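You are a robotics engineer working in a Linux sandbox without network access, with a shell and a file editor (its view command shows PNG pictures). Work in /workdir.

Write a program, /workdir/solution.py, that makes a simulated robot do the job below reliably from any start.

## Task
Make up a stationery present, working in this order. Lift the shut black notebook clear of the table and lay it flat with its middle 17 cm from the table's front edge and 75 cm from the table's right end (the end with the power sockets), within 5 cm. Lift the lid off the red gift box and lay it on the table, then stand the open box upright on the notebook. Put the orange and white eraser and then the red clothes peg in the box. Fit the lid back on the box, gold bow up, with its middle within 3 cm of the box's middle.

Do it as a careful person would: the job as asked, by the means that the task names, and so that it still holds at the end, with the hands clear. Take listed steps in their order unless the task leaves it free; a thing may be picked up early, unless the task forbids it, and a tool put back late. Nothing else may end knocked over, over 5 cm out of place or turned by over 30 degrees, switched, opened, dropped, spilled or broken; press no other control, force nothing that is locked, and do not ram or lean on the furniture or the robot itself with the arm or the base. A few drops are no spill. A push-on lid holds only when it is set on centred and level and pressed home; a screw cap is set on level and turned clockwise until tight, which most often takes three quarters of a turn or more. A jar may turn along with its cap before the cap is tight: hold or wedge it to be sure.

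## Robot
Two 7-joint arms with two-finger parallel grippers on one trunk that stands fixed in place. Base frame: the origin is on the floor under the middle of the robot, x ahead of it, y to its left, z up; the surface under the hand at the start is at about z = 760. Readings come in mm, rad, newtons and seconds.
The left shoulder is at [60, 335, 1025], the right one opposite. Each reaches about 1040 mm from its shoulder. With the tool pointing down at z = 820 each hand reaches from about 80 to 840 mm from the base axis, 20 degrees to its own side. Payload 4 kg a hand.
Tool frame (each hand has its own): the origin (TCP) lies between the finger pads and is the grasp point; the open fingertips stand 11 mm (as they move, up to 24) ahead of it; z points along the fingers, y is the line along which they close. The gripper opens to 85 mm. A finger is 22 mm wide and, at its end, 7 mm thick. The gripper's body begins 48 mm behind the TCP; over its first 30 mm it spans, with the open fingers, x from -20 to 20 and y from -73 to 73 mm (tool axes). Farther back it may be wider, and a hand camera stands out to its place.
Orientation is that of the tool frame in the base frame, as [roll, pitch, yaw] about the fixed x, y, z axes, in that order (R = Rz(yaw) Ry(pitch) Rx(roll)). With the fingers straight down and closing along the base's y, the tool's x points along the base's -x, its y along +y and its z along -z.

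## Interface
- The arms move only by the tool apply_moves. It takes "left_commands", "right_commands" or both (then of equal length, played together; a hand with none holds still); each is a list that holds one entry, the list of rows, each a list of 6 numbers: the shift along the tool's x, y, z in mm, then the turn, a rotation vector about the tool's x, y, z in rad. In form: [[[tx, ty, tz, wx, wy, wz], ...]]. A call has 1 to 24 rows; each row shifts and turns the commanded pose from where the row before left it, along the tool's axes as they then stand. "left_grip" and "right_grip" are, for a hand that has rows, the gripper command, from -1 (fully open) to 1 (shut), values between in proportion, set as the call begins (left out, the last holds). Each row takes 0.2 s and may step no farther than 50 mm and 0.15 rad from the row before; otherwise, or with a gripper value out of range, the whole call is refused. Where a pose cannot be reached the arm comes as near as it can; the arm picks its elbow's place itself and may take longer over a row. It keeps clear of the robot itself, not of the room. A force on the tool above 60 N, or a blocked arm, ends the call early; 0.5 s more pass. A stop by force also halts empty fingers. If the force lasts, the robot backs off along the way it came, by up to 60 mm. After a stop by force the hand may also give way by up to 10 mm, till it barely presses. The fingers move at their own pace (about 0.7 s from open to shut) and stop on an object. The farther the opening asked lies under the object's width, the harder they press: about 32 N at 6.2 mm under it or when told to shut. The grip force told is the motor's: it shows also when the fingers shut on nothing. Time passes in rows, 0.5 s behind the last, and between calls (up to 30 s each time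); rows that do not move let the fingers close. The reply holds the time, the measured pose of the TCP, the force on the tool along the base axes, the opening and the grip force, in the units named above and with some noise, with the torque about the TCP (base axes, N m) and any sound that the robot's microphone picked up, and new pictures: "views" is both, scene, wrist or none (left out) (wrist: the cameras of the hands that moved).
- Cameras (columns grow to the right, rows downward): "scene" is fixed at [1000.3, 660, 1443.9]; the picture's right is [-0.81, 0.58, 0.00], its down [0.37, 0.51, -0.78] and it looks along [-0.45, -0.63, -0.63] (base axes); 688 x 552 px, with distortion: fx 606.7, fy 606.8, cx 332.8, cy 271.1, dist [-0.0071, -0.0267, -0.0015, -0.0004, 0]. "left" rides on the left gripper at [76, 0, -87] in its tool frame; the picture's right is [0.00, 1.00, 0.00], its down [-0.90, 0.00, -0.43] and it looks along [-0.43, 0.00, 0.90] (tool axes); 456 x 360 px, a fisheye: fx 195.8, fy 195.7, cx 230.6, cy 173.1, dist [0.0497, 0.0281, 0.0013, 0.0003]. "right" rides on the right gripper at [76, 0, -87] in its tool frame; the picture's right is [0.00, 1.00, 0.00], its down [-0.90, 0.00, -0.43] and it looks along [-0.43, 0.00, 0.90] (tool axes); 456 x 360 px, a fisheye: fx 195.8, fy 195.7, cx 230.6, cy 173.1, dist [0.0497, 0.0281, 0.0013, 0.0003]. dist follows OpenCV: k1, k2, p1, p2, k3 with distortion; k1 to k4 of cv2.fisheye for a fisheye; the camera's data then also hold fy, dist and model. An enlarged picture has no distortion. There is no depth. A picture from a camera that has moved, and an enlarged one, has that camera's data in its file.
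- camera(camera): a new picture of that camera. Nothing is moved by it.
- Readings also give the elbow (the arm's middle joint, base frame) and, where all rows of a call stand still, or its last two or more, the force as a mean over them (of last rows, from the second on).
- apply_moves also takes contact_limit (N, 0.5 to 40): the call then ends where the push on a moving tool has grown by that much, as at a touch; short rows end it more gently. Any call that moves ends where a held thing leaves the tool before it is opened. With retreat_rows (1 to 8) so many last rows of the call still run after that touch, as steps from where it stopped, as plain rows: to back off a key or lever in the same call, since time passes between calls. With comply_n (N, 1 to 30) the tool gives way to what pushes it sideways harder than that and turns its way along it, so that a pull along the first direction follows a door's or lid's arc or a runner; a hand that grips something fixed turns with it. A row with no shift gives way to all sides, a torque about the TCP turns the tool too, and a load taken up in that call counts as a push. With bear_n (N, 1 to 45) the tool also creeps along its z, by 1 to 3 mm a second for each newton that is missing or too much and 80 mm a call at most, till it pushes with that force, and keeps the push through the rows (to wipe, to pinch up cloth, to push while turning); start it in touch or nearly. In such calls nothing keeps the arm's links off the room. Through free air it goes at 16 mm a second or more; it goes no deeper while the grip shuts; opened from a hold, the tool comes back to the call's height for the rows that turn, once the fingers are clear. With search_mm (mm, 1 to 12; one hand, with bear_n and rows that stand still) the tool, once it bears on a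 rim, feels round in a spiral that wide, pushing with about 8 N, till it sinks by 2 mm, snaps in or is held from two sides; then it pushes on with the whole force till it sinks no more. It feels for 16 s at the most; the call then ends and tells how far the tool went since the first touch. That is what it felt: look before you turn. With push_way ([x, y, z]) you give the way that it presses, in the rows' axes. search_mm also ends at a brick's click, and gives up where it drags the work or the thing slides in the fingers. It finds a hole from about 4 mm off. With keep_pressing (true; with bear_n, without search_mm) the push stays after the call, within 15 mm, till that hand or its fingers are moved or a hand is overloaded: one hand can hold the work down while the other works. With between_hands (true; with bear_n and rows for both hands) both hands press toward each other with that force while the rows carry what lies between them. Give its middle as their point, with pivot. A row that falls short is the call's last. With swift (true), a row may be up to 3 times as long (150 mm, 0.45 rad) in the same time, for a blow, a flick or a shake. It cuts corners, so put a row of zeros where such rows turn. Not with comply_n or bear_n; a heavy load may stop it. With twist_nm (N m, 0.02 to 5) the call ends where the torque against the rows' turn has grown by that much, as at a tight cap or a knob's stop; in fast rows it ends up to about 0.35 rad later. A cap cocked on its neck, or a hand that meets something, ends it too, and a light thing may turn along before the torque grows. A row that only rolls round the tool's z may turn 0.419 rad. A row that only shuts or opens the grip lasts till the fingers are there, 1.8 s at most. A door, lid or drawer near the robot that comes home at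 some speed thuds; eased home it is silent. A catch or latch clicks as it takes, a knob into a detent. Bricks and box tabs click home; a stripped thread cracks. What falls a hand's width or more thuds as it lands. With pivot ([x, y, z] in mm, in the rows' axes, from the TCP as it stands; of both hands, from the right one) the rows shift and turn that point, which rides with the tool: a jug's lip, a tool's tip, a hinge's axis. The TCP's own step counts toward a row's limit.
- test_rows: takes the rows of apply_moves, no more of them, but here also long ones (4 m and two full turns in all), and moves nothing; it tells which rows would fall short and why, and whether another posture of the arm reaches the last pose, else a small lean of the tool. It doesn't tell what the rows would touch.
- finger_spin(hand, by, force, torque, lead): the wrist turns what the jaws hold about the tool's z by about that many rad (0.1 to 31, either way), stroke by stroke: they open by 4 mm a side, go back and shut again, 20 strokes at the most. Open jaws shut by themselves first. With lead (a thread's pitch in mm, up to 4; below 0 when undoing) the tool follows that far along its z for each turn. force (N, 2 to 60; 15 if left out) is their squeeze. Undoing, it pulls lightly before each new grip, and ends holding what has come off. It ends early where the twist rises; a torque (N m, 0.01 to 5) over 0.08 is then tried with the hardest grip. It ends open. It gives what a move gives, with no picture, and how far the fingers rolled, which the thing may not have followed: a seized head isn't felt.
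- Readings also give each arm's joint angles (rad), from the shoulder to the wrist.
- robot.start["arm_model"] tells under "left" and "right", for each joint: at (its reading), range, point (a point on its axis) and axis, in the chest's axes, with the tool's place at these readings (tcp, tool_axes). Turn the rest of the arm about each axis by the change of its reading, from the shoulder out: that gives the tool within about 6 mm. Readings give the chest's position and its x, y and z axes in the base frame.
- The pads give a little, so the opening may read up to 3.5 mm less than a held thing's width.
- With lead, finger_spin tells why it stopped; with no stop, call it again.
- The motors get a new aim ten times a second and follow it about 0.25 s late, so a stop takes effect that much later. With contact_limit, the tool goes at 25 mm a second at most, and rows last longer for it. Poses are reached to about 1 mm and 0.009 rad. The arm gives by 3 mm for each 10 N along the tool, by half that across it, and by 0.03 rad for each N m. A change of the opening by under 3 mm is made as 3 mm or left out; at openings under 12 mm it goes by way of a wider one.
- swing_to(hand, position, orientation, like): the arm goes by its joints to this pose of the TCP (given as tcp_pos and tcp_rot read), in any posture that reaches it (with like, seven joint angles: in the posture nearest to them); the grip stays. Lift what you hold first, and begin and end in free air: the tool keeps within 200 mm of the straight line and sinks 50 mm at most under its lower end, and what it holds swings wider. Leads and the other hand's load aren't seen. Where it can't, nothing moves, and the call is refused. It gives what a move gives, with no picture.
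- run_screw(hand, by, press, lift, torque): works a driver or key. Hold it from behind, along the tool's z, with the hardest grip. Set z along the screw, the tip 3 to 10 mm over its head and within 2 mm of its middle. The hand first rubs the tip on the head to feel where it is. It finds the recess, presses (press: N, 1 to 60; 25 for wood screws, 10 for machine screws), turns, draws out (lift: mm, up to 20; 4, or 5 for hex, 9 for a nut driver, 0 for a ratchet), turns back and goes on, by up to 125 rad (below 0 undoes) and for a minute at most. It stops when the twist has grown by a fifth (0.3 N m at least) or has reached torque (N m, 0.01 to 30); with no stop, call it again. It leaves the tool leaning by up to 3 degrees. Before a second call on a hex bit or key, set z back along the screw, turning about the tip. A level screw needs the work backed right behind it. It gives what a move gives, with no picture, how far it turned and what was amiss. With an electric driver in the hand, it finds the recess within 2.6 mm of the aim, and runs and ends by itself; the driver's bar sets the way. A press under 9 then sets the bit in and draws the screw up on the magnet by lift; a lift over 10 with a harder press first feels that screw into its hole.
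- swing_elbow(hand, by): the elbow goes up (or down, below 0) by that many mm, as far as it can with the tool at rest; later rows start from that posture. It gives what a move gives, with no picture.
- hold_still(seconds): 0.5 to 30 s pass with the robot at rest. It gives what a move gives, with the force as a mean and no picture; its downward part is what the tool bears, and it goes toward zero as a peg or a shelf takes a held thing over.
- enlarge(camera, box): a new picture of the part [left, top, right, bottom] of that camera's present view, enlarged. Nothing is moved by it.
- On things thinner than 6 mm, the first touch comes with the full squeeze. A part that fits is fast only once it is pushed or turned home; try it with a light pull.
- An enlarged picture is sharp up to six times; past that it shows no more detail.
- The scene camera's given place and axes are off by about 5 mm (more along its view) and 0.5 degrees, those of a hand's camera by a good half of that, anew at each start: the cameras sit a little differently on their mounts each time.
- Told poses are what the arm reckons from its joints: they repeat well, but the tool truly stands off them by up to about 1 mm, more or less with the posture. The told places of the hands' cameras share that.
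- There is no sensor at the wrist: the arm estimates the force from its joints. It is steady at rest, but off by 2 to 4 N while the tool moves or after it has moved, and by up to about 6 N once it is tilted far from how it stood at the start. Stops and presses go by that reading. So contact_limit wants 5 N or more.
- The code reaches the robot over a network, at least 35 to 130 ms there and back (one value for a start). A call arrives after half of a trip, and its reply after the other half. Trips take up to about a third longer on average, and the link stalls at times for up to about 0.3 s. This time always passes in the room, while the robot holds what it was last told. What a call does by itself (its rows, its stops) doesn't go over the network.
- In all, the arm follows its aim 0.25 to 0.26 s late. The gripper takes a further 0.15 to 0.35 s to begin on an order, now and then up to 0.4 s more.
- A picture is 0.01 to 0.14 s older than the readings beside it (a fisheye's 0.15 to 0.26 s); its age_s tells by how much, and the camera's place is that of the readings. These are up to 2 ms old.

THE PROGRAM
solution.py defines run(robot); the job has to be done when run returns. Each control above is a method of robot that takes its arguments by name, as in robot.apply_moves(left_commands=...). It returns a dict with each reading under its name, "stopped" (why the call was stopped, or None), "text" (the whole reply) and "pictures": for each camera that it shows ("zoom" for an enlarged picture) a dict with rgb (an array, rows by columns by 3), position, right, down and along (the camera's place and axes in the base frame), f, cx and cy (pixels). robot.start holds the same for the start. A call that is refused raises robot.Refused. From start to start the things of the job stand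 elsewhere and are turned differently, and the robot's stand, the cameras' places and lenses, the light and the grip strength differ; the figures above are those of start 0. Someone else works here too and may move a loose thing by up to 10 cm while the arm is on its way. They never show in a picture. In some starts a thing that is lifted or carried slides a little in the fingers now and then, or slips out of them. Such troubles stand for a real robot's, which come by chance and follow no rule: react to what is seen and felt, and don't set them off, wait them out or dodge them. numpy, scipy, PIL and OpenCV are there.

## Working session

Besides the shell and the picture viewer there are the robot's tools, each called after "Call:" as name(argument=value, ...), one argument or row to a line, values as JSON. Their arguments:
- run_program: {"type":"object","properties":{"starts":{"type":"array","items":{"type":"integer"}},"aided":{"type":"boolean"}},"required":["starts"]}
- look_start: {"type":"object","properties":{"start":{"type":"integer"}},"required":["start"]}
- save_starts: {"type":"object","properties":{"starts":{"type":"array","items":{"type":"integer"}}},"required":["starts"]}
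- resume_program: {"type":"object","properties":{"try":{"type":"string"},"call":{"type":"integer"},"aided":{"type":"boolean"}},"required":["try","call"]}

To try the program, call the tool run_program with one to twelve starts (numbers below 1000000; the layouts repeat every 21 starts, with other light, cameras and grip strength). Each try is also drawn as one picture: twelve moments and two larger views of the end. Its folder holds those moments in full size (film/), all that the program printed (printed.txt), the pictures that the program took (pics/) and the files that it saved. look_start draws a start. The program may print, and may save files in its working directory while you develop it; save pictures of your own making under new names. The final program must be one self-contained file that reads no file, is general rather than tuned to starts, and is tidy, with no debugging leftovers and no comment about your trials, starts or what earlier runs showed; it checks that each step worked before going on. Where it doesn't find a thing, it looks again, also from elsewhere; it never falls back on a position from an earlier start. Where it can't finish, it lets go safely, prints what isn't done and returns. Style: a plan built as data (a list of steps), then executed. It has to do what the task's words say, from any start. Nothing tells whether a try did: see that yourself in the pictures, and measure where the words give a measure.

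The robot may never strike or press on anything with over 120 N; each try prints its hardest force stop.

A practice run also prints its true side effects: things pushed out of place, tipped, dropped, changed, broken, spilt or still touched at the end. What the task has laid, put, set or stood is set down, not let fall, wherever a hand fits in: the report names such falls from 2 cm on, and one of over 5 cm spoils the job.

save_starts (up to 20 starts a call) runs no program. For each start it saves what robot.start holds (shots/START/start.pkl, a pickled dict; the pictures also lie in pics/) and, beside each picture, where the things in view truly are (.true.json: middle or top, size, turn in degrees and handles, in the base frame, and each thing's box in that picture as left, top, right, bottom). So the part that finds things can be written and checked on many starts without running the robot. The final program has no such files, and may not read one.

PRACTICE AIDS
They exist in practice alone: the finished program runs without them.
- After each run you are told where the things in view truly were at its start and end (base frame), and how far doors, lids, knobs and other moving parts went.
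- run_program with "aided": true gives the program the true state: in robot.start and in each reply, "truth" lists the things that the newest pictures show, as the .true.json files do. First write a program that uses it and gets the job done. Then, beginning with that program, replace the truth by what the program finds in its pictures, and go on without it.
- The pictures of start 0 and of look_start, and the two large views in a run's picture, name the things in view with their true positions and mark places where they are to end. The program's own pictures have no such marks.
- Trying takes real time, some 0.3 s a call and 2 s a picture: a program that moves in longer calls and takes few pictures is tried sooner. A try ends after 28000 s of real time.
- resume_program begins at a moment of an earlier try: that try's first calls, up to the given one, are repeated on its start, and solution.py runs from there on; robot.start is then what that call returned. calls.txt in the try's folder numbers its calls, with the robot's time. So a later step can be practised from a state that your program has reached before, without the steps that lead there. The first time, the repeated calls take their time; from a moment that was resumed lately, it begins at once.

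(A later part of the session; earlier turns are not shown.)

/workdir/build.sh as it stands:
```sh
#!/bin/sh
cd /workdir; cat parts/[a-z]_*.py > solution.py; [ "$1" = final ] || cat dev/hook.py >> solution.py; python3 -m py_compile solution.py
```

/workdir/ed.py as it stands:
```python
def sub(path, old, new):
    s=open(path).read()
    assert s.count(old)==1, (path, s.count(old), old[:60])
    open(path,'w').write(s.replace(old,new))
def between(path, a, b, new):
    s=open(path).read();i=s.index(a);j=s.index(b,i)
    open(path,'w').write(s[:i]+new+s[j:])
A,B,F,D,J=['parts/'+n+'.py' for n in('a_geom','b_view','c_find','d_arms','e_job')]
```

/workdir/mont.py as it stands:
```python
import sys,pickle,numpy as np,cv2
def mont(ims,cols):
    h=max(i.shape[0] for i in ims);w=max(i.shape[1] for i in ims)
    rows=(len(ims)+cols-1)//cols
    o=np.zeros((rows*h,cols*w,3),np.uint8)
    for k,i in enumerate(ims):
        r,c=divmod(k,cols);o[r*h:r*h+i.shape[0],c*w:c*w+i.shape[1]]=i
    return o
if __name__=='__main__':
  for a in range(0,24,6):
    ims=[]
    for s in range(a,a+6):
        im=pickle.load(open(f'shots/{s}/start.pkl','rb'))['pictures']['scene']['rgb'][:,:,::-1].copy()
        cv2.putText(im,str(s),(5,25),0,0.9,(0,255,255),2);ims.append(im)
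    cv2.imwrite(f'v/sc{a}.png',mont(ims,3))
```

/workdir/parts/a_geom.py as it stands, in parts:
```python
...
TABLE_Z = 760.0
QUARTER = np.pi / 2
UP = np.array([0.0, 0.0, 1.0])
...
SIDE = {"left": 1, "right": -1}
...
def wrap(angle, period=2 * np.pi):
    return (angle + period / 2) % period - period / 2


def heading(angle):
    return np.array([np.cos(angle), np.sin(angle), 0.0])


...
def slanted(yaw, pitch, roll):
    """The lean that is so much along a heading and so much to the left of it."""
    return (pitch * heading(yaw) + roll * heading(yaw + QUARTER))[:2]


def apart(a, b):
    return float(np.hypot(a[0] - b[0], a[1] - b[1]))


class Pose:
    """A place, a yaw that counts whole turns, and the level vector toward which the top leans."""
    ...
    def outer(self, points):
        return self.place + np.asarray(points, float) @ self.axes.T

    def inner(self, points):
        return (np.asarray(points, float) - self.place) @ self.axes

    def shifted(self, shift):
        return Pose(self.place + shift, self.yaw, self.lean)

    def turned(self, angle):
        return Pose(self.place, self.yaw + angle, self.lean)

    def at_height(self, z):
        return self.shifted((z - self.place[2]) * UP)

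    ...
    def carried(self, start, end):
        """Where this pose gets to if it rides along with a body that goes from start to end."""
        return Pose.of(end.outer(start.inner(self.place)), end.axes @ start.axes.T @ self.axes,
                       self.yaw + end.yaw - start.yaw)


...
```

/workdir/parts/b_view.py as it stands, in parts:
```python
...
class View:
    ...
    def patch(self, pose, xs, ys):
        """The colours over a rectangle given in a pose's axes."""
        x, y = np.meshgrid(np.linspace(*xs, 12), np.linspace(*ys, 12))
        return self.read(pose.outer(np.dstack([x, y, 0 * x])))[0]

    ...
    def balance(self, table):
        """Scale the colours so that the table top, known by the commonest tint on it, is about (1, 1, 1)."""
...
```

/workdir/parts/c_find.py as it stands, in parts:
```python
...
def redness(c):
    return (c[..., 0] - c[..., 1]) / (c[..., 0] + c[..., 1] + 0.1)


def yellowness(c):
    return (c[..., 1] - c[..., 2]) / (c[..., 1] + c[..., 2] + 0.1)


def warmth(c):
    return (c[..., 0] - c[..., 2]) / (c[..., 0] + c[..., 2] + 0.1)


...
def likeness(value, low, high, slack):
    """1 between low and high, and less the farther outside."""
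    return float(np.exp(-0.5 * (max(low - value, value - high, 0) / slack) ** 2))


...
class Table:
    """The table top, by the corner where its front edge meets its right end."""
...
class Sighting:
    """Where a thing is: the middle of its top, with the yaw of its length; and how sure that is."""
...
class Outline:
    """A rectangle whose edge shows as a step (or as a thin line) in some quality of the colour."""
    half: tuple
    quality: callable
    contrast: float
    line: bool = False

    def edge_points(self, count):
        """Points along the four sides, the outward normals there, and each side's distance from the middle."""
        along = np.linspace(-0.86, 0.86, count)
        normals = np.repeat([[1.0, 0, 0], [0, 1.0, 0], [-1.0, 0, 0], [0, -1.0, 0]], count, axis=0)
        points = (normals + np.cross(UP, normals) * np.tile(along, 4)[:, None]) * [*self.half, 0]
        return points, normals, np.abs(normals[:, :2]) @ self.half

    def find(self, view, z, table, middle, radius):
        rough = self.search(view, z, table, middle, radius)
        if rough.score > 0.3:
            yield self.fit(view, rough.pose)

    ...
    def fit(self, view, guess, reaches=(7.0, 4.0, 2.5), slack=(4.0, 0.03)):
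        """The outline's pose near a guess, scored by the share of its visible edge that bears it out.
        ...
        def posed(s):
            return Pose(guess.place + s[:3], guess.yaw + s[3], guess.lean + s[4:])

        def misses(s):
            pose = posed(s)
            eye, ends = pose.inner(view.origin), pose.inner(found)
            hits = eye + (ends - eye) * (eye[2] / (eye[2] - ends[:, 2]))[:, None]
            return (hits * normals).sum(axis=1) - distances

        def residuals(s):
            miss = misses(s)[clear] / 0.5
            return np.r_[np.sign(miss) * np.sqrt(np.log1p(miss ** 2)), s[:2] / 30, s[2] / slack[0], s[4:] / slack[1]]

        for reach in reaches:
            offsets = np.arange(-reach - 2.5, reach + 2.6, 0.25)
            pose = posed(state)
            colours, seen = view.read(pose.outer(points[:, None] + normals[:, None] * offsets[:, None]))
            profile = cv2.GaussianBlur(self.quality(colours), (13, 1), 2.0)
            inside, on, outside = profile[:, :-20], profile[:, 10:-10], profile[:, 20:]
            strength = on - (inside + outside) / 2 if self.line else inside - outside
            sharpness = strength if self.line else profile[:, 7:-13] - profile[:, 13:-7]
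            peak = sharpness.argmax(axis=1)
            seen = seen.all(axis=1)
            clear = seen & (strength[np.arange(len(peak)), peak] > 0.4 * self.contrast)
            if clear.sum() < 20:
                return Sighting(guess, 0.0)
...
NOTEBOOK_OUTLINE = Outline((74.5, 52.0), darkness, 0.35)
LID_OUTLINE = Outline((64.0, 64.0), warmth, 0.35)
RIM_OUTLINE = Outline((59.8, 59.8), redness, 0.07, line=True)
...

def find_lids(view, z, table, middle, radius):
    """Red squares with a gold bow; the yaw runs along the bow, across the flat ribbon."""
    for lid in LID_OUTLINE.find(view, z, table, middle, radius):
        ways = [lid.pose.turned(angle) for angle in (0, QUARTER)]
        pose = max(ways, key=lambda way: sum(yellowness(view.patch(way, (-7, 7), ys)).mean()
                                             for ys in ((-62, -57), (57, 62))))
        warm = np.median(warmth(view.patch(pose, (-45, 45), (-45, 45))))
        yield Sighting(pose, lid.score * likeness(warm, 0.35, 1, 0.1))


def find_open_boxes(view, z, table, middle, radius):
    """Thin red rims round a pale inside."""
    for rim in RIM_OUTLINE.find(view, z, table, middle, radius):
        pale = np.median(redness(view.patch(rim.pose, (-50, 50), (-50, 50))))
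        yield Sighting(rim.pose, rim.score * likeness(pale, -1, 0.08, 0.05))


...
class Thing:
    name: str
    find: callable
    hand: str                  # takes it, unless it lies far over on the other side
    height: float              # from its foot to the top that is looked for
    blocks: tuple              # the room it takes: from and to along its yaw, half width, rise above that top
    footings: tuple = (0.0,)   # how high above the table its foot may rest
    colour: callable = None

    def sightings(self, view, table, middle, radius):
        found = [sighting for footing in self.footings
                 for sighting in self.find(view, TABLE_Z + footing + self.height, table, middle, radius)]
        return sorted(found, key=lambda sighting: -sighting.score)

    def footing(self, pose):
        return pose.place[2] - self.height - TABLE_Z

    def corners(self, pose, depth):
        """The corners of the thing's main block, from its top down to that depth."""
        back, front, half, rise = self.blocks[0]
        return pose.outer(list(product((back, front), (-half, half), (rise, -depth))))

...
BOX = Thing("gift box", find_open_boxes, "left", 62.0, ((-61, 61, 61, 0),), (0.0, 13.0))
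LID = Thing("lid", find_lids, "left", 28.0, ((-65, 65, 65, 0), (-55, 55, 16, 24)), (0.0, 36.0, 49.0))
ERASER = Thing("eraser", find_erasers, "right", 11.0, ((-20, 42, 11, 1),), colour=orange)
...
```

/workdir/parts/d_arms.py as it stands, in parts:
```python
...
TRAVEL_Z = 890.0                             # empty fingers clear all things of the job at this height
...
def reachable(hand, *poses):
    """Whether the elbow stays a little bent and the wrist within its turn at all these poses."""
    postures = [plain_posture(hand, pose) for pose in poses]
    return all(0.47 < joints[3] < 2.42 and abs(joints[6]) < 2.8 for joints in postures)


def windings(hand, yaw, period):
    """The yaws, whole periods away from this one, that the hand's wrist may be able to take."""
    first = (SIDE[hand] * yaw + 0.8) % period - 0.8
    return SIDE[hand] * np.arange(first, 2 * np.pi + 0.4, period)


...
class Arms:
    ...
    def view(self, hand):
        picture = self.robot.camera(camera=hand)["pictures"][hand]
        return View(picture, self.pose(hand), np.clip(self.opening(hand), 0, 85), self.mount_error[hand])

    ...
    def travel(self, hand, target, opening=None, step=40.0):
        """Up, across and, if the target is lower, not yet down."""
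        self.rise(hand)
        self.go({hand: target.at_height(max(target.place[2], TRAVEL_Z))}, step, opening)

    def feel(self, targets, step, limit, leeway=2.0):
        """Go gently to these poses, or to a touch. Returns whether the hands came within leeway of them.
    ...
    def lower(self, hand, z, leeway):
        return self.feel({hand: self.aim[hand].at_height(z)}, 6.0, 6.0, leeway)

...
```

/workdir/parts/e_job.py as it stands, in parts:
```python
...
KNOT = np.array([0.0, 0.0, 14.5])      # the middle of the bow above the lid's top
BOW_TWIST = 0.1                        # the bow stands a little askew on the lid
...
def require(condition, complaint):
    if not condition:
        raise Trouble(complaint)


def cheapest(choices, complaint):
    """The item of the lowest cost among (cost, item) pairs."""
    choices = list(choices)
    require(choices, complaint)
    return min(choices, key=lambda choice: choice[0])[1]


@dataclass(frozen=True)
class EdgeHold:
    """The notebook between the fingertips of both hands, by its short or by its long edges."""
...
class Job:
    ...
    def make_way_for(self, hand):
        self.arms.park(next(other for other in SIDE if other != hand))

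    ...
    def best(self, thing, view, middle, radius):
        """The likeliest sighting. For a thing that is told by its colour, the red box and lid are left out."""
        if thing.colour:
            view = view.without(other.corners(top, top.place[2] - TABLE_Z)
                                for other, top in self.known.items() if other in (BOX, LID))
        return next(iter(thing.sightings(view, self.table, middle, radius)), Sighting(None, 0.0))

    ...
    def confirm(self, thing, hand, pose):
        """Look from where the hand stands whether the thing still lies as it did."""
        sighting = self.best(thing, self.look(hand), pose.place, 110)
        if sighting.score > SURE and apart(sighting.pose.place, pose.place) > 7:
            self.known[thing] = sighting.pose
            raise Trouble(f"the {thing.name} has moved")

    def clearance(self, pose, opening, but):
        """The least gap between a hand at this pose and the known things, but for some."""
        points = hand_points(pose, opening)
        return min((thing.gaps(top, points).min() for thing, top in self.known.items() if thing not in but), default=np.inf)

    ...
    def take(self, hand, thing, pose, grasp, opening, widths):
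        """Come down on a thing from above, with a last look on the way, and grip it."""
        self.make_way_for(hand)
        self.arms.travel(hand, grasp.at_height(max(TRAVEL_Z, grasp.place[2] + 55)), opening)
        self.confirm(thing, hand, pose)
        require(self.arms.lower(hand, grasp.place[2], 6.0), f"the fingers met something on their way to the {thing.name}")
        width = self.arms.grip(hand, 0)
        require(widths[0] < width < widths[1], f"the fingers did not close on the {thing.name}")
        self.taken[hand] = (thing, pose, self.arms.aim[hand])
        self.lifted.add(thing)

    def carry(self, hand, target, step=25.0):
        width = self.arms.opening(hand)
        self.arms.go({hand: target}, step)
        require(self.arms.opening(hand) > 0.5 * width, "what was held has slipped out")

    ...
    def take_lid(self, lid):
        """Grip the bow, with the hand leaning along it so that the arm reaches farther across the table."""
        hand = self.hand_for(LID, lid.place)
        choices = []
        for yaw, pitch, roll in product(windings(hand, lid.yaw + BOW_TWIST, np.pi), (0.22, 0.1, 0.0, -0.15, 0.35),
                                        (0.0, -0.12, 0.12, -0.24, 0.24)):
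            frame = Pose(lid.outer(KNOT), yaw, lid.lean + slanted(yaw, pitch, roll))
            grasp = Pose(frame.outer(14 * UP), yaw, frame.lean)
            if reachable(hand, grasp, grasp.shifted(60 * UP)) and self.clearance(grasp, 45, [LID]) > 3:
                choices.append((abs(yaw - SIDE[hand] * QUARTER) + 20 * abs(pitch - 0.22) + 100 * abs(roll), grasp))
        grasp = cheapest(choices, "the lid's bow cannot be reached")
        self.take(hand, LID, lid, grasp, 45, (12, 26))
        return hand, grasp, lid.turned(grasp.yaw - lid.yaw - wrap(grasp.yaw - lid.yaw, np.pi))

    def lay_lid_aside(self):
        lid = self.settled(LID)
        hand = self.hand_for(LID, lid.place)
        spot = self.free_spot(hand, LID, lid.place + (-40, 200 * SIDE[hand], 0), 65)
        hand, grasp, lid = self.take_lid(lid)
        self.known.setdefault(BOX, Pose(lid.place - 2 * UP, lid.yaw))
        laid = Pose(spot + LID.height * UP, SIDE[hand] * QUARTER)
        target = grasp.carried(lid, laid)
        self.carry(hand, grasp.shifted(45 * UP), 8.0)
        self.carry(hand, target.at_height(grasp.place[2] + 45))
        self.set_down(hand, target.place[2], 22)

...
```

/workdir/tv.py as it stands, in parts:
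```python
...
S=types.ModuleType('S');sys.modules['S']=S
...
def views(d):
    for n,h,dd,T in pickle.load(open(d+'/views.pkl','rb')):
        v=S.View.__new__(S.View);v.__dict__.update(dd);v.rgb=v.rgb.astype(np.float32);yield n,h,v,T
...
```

```bash
cd /workdir && ./build.sh final; grep -c INJECT solution.py; for s in 42 43 44 45 50 51 54 59; do echo "-- $s"; grep -B8 "INJECT" runs/018_start$s/log.txt | grep TRUE | tail -2; grep -A22 "INJECT" runs/018_start$s/log.txt | grep -E "see|camera|TRUE" | head -6 | sed "s/ camera {'camera': '\(.\).*/\1/" | tr -s ' ' | tr '\n' ' ' | cut -c1-260; echo; done
```

```text
0
-- 42
      TRUE box lid [682.0, 125.0, 866.0] -90.0 0 [840.0, 893.0]
      TRUE box lid [680.0, 133.0, 830.0] -90.0 17 [786.0, 873.0]
 81l  see lid 0.88 [678.8 132.6 832.7] yaw 90.4 lean [-1.2 16.7]  83l  85l  see lid 0.75 [678.5 132. 839.5] yaw 92.1 lean [-0.4 4.7]  TRUE box lid [679.0, 133.0, 875.0] -90.0 17 [831.0, 919.0] 

-- 43
      TRUE box lid [622.0, 105.0, 867.0] -90.0 0 [841.0, 893.0]
      TRUE box lid [627.0, 140.0, 815.0] -86.0 30 [760.0, 870.0]
 72l  see lid 0.48 [640.9 131.9 788.5] yaw 3.7 lean [0.4 1.3]  74l  see lid 0.44 [626.3 116.6 825.8] yaw 3.1 lean [-1.7 2.2]  76l  see lid 0.56 [627.8 127.9 795.7] yaw 3.6 lean [-0.2 -0.3] 

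-- 44
      TRUE box lid [665.0, 174.0, 867.0] -90.0 0 [840.0, 893.0]
      TRUE box lid [673.0, 200.0, 816.0] -82.0 32 [760.0, 872.0]
 79l  see lid 0.48 [694. 193.1 790.6] yaw 7.8 lean [0.7 1.3]  81l  see lid 0.29 [687.5 182. 787.5] yaw 19.3 lean [-2.7 -1.6]  83l  see lid 0.21 [686.1 182. 788. ] yaw 17.9 lean [-3.9 -1.2] 

-- 45
      TRUE box lid [563.0, 123.0, 867.0] -91.0 0 [841.0, 894.0]
      TRUE box lid [558.0, 132.0, 822.0] -92.0 26 [758.0, 886.0]
 92l  see lid 0.54 [561.4 129.2 821.6] yaw 90.7 lean [-3.5 6.1]  94l  see lid 0.60 [565.8 126.6 805.1] yaw 97.3 lean [-7.2 -4.4]  96l  98l 

-- 50
      TRUE box lid [580.0, -88.0, 894.0] -90.0 8 [855.0, 932.0]
      TRUE box lid [567.0, -19.0, 820.0] -75.0 37 [760.0, 879.0]
 139l  see lid 0.39 [598. -7.4 787. ] yaw 15.4 lean [-0.9 0.8]  141l  see lid 0.47 [576.1 -36.7 818.7] yaw 26.1 lean [1.7 1.3]  143l  see lid 0.31 [568.6 -39.7 823.2] yaw 176.3 lean [-2. 1.8] 

-- 51
      TRUE box lid [539.0, -92.0, 890.0] -90.0 5 [856.0, 923.0]
      TRUE box lid [540.0, -78.0, 820.0] -88.0 37 [760.0, 879.0]
 158l  see lid 0.31 [ 543.9 -112.3 838.2] yaw 180.9 lean [-0.2 1.4]  160l  see lid 0.31 [557.9 -93.9 783.5] yaw 16.4 lean [1.1 0.4]  162l  see lid 0.18 [ 549.1 -100.3 787.8] yaw 8.8 lean [-3.2 -0.1] 

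-- 54
      TRUE gift box [564.0, -7.0, 834.0] -90.0 0 [803.0, 866.0]
      TRUE gift box [563.0, -7.0, 804.0] -90.0 0 [773.0, 835.0]
 86l  see gift box 1.00 [563.4 -7.5 834.7] yaw 90.0 lean [ 0.5 -0.4]  88l  see gift box 1.00 [563.3 -8.5 834.7] yaw 89.9 lean [ 0.1 -0.4]  TRUE gift box [564.0, -8.0, 834.0] -90.0 0 [803.0, 865.0]  TRUE gift box [540.0, -67.0, 834.0] -90.0 0 [803.0, 865.0] 

-- 59
      TRUE gift box [621.0, 17.0, 834.0] -90.0 0 [802.0, 865.0]
      TRUE gift box [618.0, 22.0, 799.0] -91.0 8 [760.0, 839.0]
 84l  see gift box 0.98 [619. 26.8 830.6] yaw 89.1 lean [0.5 7.9]  86l  see gift box 0.97 [619.3 25.2 828.4] yaw 89.0 lean [-1.1 8.2]  TRUE gift box [617.0, 22.0, 833.0] -91.0 8 [793.0, 873.0]  TRUE gift box [581.0, -68.0, 833.0] -90.0 1 [802.0, 865.0] 
```

```bash
cd /workdir && cat > sv2.py <<'EOF'
from tv import *
# sv2.py run:n ... : hand views from several runs
ims=[]
for a in sys.argv[1:]:
    d,ns=a.split(':');r,s=d.split('/')
    for n,h,v,T in views(f'runs/{r}_start{s}'):
        if str(n) in ns.split(','):
            im=v.rgb[:,:,::-1].astype(np.uint8).copy();cv2.putText(im,f'{s} #{n} {h}',(5,20),0,.6,(0,255,255),2);ims.append(im)
cv2.imwrite('v/a.png',mont(ims,min(3,len(ims))))
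EOF
python3 sv2.py 018/42:81 018/43:72 018/44:79 018/45:92 018/50:139 018/51:158
```

```text
(no output)
```

View /workdir/v/a.png

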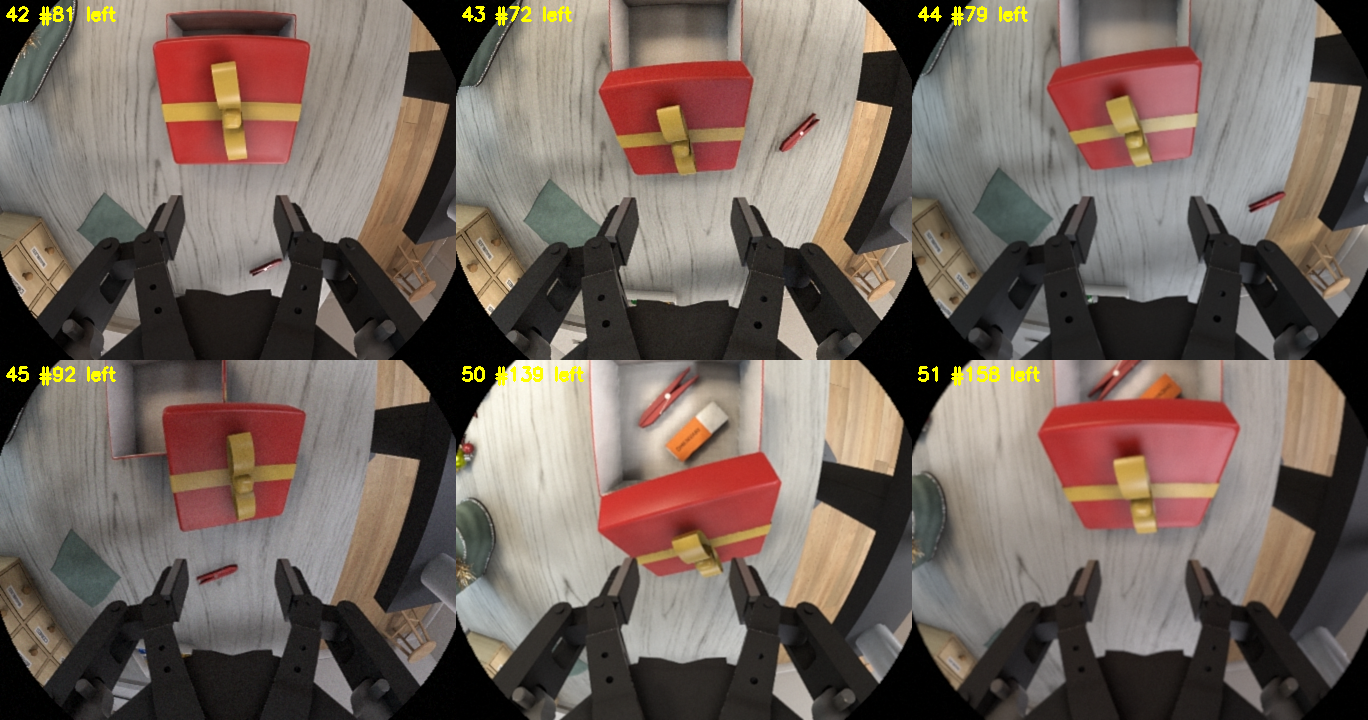

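```bash
cd /workdir && python3 - <<'EOF'
from ed import *
sub(F,'''    contrast: float
    line: bool = False
''','''    contrast: float
    line: bool = False
    skirt: float = 0.0  # sides of the same colour hang down this far, and hide the edge where they are seen
''')
sub(F,'''            hits = eye + (ends - eye) * (eye[2] / (eye[2] - ends[:, 2]))[:, None]
''','''            hits = eye + (ends - eye) * ((eye[2] - points[:, 2]) / (eye[2] - ends[:, 2]))[:, None]
''')
sub(F,'''            pose = posed(state)
            colours, seen''','''            pose = posed(state)
            points[:, 2] = -self.skirt * (normals @ pose.inner(view.origin) > distances)
            colours, seen''')
sub(F,"LID_OUTLINE = Outline((64.0, 64.0), warmth, 0.35)","LID_OUTLINE = Outline((64.0, 64.0), warmth, 0.35, skirt=26.0)")
between(F,"def find_lids(","def find_open_boxes(",'''def as_lid(view, square):
    """A square as a red lid with a gold bow; the yaw runs along the bow, across the flat ribbon."""
    ways = [square.pose.turned(angle) for angle in (0, QUARTER)]
    pose = max(ways, key=lambda way: sum(yellowness(view.patch(way, (-7, 7), ys)).mean() for ys in ((-62, -57), (57, 62))))
    warm = np.median(warmth(view.patch(pose, (-45, 45), (-45, 45))))
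    return Sighting(pose, square.score * likeness(warm, 0.35, 1, 0.1))


def find_lids(view, z, table, middle, radius):
    return [as_lid(view, square) for square in LID_OUTLINE.find(view, z, table, middle, radius)]


def find_leaning_lids(view, level):
    """Ways in which a lid may lean on the box, near a poor sighting of a level one."""
    for angle in np.arange(8) * QUARTER / 2:
        guess = Pose([*level.place[:2], TABLE_Z + 62], level.yaw, 0.45 * heading(angle))
        square = LID_OUTLINE.fit(view, guess, (24.0, 16.0, 10.0, 7.0, 4.0, 2.5), slack=(25.0, 0.4))
        if 0.18 < np.linalg.norm(square.pose.lean) < 0.9:
            yield as_lid(view, Sighting(square.pose, 0.95 * square.score))


''')
sub(F,'''                 for sighting in self.find(view, TABLE_Z + footing + self.height, table, middle, radius)]
        return sorted(found, key=lambda sighting: -sighting.score)
''','''                 for sighting in self.find(view, TABLE_Z + footing + self.height, table, middle, radius)]
        best = max(found, key=lambda sighting: sighting.score, default=Sighting(None, 0.0))
        if self.find_leaning and 0.1 < best.score < 0.85:
            best = max([best, *self.find_leaning(view, best.pose)], key=lambda sighting: sighting.score)
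        return best
''')
sub(F,'''    def sightings(self, view, table, middle, radius):
''','''    def sight(self, view, table, middle, radius):
        """The likeliest sighting within radius of middle."""
''')
sub(F,'''    colour: callable = None
''','''    colour: callable = None    # of a small thing, the test that tells it
    find_leaning: callable = None
''')
sub(F,"(-55, 55, 16, 24)), (0.0, 36.0, 49.0))","(-55, 55, 16, 24)), (0.0, 36.0, 49.0),\n            find_leaning=find_leaning_lids)")
sub(J,"        return next(iter(thing.sightings(view, self.table, middle, radius)), Sighting(None, 0.0))","        return thing.sight(view, self.table, middle, radius)")
sub(J,'''        """Come down on a thing from above, with a last look on the way, and grip it."""
        self.make_way_for(hand)
        self.arms.travel(hand, grasp.at_height(max(TRAVEL_Z, grasp.place[2] + 55)), opening)
        self.confirm(thing, hand, pose)
        require(self.arms.lower(hand, grasp.place[2], 6.0), f"the fingers met something on their way to the {thing.name}")
''','''        """Come down squarely on a thing, with a last look on the way, and grip it."""
        self.make_way_for(hand)
        self.arms.travel(hand, hover(pose, grasp), opening)
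        self.confirm(thing, hand, pose)
        require(self.arms.feel({hand: grasp}, 6.0, 6.0, leeway=6.0), f"the fingers met something on their way to the {thing.name}")
''')
sub(J,'''@dataclass(frozen=True)
class EdgeHold''','''def hover(pose, grasp):
    """Where the hand waits over a thing before it comes down to this grasp."""
    top = pose.axes[:, 2]
    return grasp.shifted(top / top[2] * max(TRAVEL_Z - grasp.place[2], 55.0))


@dataclass(frozen=True)
class EdgeHold''')
between(J,"        for yaw, pitch, roll in product(windings(hand, lid.yaw + BOW_TWIST","        grasp = cheapest(choices, \"the lid's bow",'''        for yaw, pitch, roll in product(windings(hand, lid.yaw + BOW_TWIST, np.pi), (0.35, 0.22, 0.1, 0.0, -0.15, -0.3),
                                        (0.0, -0.12, 0.12, -0.24, 0.24)):
            frame = Pose(KNOT, yaw - lid.yaw, slanted(yaw - lid.yaw, pitch, roll))
            grasp = Pose(frame.outer(14 * UP), frame.yaw, frame.lean).carried(Pose(0 * UP), lid)
            if reachable(hand, grasp, hover(lid, grasp)) and self.clearance(grasp, 45, [LID]) > 3:
                choices.append((abs(yaw - SIDE[hand] * QUARTER) + 20 * abs(grasp.lean @ heading(yaw)[:2] - 0.22)
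                                + 100 * abs(roll), grasp))
''')
sub(J,'''        self.carry(hand, grasp.shifted(45 * UP), 8.0)
        self.carry(hand, target.at_height(grasp.place[2] + 45))
''','''        height = grasp.place[2] + self.known[BOX].place[2] + 20 - LID.corners(lid, LID.height)[:, 2].min()
        self.carry(hand, grasp.at_height(height), 8.0)
        self.carry(hand, target.at_height(height))
''')
EOF
cat > t11.py <<'EOF'
from tv import *
import time
tb=S.Table(S.Pose([300,-900,760]));tb2=S.Table(S.Pose([420,-800,760]))
for d in sorted(glob.glob('runs/'+sys.argv[1])):
    k=0;sc=[];er=[]
    for n,h,v,T in views(d):
        t=T.get('box lid')
        if not t or h!='left':continue
        c=np.array(t['centre'])
        if S.apart(c,v.origin)>70 or not 150<v.origin[2]-c[2]<260:continue
        if t['tilt']>10:
            k+=1
            if k>4:continue
        v.balance(tb2);t0=time.time();s=S.LID.sight(v,tb,c*1.0,120)
        if s.pose is None:print(d[5:],n,'none');continue
        e=s.pose.place-c;ye=np.degrees(S.wrap(s.pose.yaw-np.radians(t['yaw']),np.pi));tl=np.degrees(np.linalg.norm(s.pose.lean))
        if t['tilt']>10 or tl>5 or s.score<.7:print(d[5:],n,'%.2f'%s.score,np.round(e,1),'yaw %.0f tilt %.0f/%d %.1fs'%(ye,tl,t['tilt'],time.time()-t0))
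        else:sc.append(s.score);er.append(e)
    if sc:print(d[5:],'level',len(sc),'min %.2f'%min(sc),np.abs(np.array(er)-[0,0,2]).max(axis=0).round(1))
EOF
python3 t11.py '018_start[45][0-5]'; python3 t11.py '015_start1[26]'
```

```text
018_start42 81 0.81 [-0.   0.8  2.3] yaw 0 tilt 17/17 0.8s
018_start42 85 0.88 [19.  11.2 45.6] yaw 86 tilt 29/17 1.2s
018_start42 level 11 min 0.79 [2.8 3.  1.1]
018_start43 72 0.88 [-0.6 -0.3  2.7] yaw -0 tilt 30/30 0.7s
018_start43 74 0.93 [-0.7  0.   2.5] yaw -0 tilt 30/30 0.7s
018_start43 76 0.91 [-0.6 -0.5  2.2] yaw -0 tilt 29/30 0.7s
018_start43 78 0.92 [-0.4 -0.4  2.2] yaw -0 tilt 29/30 0.7s
018_start43 level 6 min 0.95 [4.2 4.1 4.2]
018_start44 79 0.72 [-0.1  0.9  3.5] yaw -0 tilt 31/32 0.6s
018_start44 81 0.44 [-0.2  1.1  3. ] yaw -0 tilt 31/32 0.7s
018_start44 83 0.43 [0.3 0.5 3.1] yaw -0 tilt 31/32 0.7s
018_start44 87 0.69 [-0.2  1.7  2.5] yaw -0 tilt 31/32 0.7s
018_start44 level 6 min 0.89 [3.5 4.3 2.8]
018_start45 92 0.92 [-1.1  1.1  1.9] yaw 3 tilt 26/26 0.7s
018_start45 94 0.91 [-0.9  1.2  1.6] yaw 3 tilt 27/26 0.6s
018_start45 98 0.36 [-1.   0.3  3.3] yaw 3 tilt 27/26 0.8s
018_start45 103 0.91 [0.9 1.2 2.1] yaw 4 tilt 27/26 0.6s
018_start45 level 10 min 0.90 [2.1 3.1 3.7]
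018_start50 141 0.87 [-0.6  1.   1.9] yaw 0 tilt 37/37 0.8s
018_start50 143 0.80 [-0.4  1.2  2. ] yaw 0 tilt 36/37 0.9s
018_start50 145 0.80 [-0.7  0.8  2.6] yaw 0 tilt 36/37 0.9s
018_start50 155 0.82 [-0.4  0.9  1.6] yaw 0 tilt 36/37 0.8s
018_start50 level 9 min 0.88 [2.4 3.3 2.3]
018_start51 158 0.60 [0.2 0.4 3.3] yaw -1 tilt 36/37 0.8s
018_start51 160 0.43 [0.2 0.2 3.8] yaw -1 tilt 37/37 1.1s
018_start51 162 0.37 [0.2 0.3 3.4] yaw -1 tilt 36/37 0.8s
018_start51 170 0.42 [0.3 0.2 3.8] yaw -1 tilt 36/37 0.7s
018_start51 level 9 min 0.88 [3.2 3.6 5.2]
018_start54 level 10 min 0.93 [3.5 2.7 2. ]
015_start12 level 10 min 0.79 [4.1 2.8 5.5]
015_start16 level 14 min 0.77 [2.6 2.3 6.5]
```

```bash
cd /workdir && cat > t12.py <<'EOF'
from tv import *
tb=S.Table(S.Pose([300,-900,760]));tb2=S.Table(S.Pose([420,-800,760]));ims=[]
for d,ns in(('018_start44',(81,)),('018_start51',(162,)),('018_start45',(98,)),('015_start16',(173,))):
    for n,h,v,T in views('runs/'+d):
        if n in ns:
            v.balance(tb2);s=S.LID.sight(v,tb,np.array(T['box lid']['centre'])*1.,120);p=v.patch(s.pose,(-45,45),(-45,45))
            print(d,n,round(s.score,2),'fit %.2f'%S.LID_OUTLINE.fit(v,s.pose,(2.5,),(25,.4)).score,'warm',np.percentile(S.warmth(p),[25,50,75]).round(2),'red',np.percentile(S.redness(p),[25,50,75]).round(2))
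            ims.append(np.clip(v.rgb*140,0,255).astype(np.uint8)[:,:,::-1].copy())
cv2.imwrite('v/a.png',mont([cv2.resize(i,None,fx=.75,fy=.75) for i in ims],4))
EOF
python3 t12.py
```

```text
018_start44 81 0.44 fit 0.93 warm [0.19 0.23 0.33] red [0.08 0.21 0.27]
018_start51 162 0.37 fit 0.80 warm [0.18 0.23 0.29] red [0.08 0.21 0.29]
018_start45 98 0.36 fit 0.88 warm [0.16 0.22 0.34] red [0.08 0.17 0.26]
015_start16 173 0.78 fit 0.76 warm [0.39 0.47 0.5 ] red [0.09 0.39 0.48]
```

View /workdir/v/a.png

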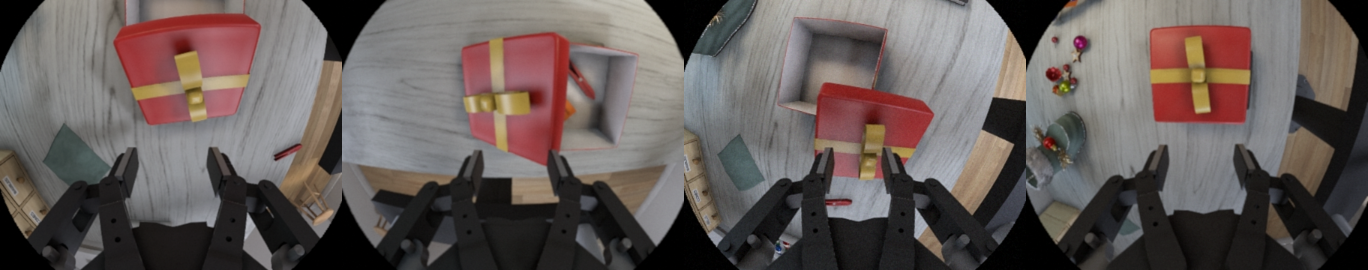

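```bash
cd /workdir; wc -l parts/*; cat parts/a_geom.py parts/b_view.py
```

```text
  113 parts/a_geom.py
   70 parts/b_view.py
  317 parts/c_find.py
  182 parts/d_arms.py
  610 parts/e_job.py
 1292 total
"""Make up a stationery present: notebook, gift box, eraser, clothes peg and lid.

Lengths are in mm, angles in rad and forces in N, in the robot's base frame unless said otherwise.
"""
from contextlib import suppress
from copy import copy
from dataclasses import dataclass
from functools import partial
from itertools import product

import cv2
import numpy as np
from scipy.optimize import least_squares
from scipy.spatial.transform import Rotation

TABLE_Z = 760.0
QUARTER = np.pi / 2
UP = np.array([0.0, 0.0, 1.0])
FINGERS_DOWN = np.diag([-1.0, 1.0, -1.0])
SIDE = {"left": 1, "right": -1}


class Trouble(Exception):
    """An action did not go as it should; the step is to be tried afresh."""


# ---------------------------------------------------------------- geometry

def wrap(angle, period=2 * np.pi):
    return (angle + period / 2) % period - period / 2


def heading(angle):
    return np.array([np.cos(angle), np.sin(angle), 0.0])


def turn(vector):
    return Rotation.from_rotvec(vector).as_matrix()


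def leaning(toward):
    """The rotation that tips the vertical toward a level vector, by that vector's length."""
    return turn(np.cross(UP, [toward[0], toward[1], 0.0]))


def slanted(yaw, pitch, roll):
    """The lean that is so much along a heading and so much to the left of it."""
    return (pitch * heading(yaw) + roll * heading(yaw + QUARTER))[:2]


def apart(a, b):
    return float(np.hypot(a[0] - b[0], a[1] - b[1]))


class Pose:
    """A place, a yaw that counts whole turns, and the level vector toward which the top leans."""

    def __init__(self, place, yaw=0.0, lean=(0.0, 0.0)):
        self.place = np.array(place, float)
        self.yaw = float(yaw)
        self.lean = np.array(lean[:2], float)
        self.axes = leaning(self.lean) @ turn(self.yaw * UP)

    @staticmethod
    def of(place, axes, near_yaw=0.0):
        top = axes[:, 2]
        slant = np.hypot(top[0], top[1])
        lean = top[:2] * np.arctan2(slant, top[2]) / max(slant, 1e-12)
        level = leaning(-lean) @ axes
        return Pose(place, near_yaw + wrap(np.arctan2(level[1, 0], level[0, 0]) - near_yaw), lean)

    @property
    def tool_axes(self):
        return self.axes @ FINGERS_DOWN

    def outer(self, points):
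        return self.place + np.asarray(points, float) @ self.axes.T

    def inner(self, points):
        return (np.asarray(points, float) - self.place) @ self.axes

    def shifted(self, shift):
        return Pose(self.place + shift, self.yaw, self.lean)

    def turned(self, angle):
        return Pose(self.place, self.yaw + angle, self.lean)

    def at_height(self, z):
        return self.shifted((z - self.place[2]) * UP)

    def toward(self, other, share):
        return Pose(self.place + share * (other.place - self.place),
                    self.yaw + share * (other.yaw - self.yaw),
                    self.lean + share * (other.lean - self.lean))

    def carried(self, start, end):
        """Where this pose gets to if it rides along with a body that goes from start to end."""
        return Pose.of(end.outer(start.inner(self.place)), end.axes @ start.axes.T @ self.axes,
                       self.yaw + end.yaw - start.yaw)


def fingertip_reach(opening):
    """How far the fingertips stand ahead of the TCP; they swing on parallel links."""
    return np.sqrt(57.15 ** 2 - (opening / 2 - 5.5) ** 2) - 33.1


def finger_sections(opening):
    """Rectangular cuts through both fingers from the tips up, in the axes of the hand's Pose."""
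    pad, tip = opening / 2, -fingertip_reach(opening)
    cuts = [(tip, 11, pad, pad + 7), (tip + 34, 11, pad, pad + 13), (tip + 44, 14, pad - 1, pad + 22),
            (tip + 55, 17, pad - 6, pad + 35), (66, 20, 0, max(62, pad + 31))]
    return np.array([[[(x * half, side * y, z) for x in (-1, 1) for y in (near, far)]
                      for z, half, near, far in cuts] for side in (-1, 1)])


# ---------------------------------------------------------------- pictures

class View:
    """A picture of a hand's fisheye camera, to be read at points in space."""

    def __init__(self, picture, hand_pose, opening, mount_error):
        self.rgb = np.asarray(picture["rgb"], np.float32)
        self.origin = np.array(picture["position"]) + hand_pose.axes @ mount_error
        self.axes = np.array([picture["right"], picture["down"], picture["along"]])
        self.focal = np.array([picture["f"], picture["fy"]])
        self.centre = np.array([picture["cx"], picture["cy"]])
        self.dist = np.array(picture["dist"])
        rows, columns = np.indices(self.rgb.shape[:2])
        self.open = (np.hypot(columns - self.centre[0], rows - self.centre[1]) < 1.2 * self.focal[0]).astype(np.uint8)
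        for finger in hand_pose.outer(finger_sections(opening)):
            for lower, upper in zip(finger, finger[1:]):
                self.cover(np.vstack([lower, upper]))
        self.cover(hand_pose.outer(list(product((-20, 20), (-70, 0, 70), (50, 66)))))

    def pixels(self, points):
        local = (points - self.origin) @ self.axes.T
        radius = np.maximum(np.hypot(local[..., 0], local[..., 1]), 1e-9)
        angle = np.arctan2(radius, local[..., 2])
        bent = angle * np.polyval([*self.dist[::-1], 1.0], angle ** 2)
        return (self.centre + self.focal * local[..., :2] * (bent / radius)[..., None]).astype(np.float32)

    def cover(self, corners, margin=4):
        """Leave out the part of the picture that a convex body hides."""
        between = [corners[:, None] * share + corners[None] * (1 - share) for share in (0.25, 0.5)]
        hull = cv2.convexHull(np.round(self.pixels(np.reshape(between, (-1, 3)))).astype(np.int32))
        cv2.fillConvexPoly(self.open, hull, 0)
        cv2.polylines(self.open, [hull], True, 0, 2 * margin + 1)

    def without(self, bodies):
        view = copy(self)
        view.open = self.open.copy()
        for corners in bodies:
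            view.cover(corners, margin=2)
        return view

    def read(self, points):
        """The colours at a grid of points, and which of the points are in sight."""
        pixels = self.pixels(points)
        colours = cv2.remap(self.rgb, pixels, None, cv2.INTER_CUBIC, borderMode=cv2.BORDER_REPLICATE)
        return np.maximum(colours, 0), cv2.remap(self.open, pixels, None, cv2.INTER_NEAREST) > 0

    def patch(self, pose, xs, ys):
        """The colours over a rectangle given in a pose's axes."""
        x, y = np.meshgrid(np.linspace(*xs, 12), np.linspace(*ys, 12))
        return self.read(pose.outer(np.dstack([x, y, 0 * x])))[0]

    def plan(self, z, radius, cell, middle=None):
        """The level plane at z seen from above: its points, their colours, and which are in sight."""
        middle = self.origin if middle is None else middle
        steps = np.arange(-radius, radius + cell / 2, cell)
        x, y = np.meshgrid(middle[0] + steps, middle[1] + steps)
        points = np.dstack([x, y, np.full_like(x, z)])
        return (points, *self.read(points))

    def balance(self, table):
        """Scale the colours so that the table top, known by the commonest tint on it, is about (1, 1, 1)."""
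        points, colours, seen = self.plan(TABLE_Z, 300, 6)
        seen &= table.holds(points, 10)
        colours = (colours[seen] if seen.sum() > 200 else self.rgb[self.open > 0][::20]) + 1
        tints = np.log(colours[:, ::2] / colours[:, 1:2])
        trials = tints[::max(1, len(tints) // 60)]
        alike = np.linalg.norm(tints[None] - trials[:, None], axis=2) < 0.07
        self.rgb = self.rgb / np.median(colours[alike[alike.sum(axis=1).argmax()]], axis=0)
```

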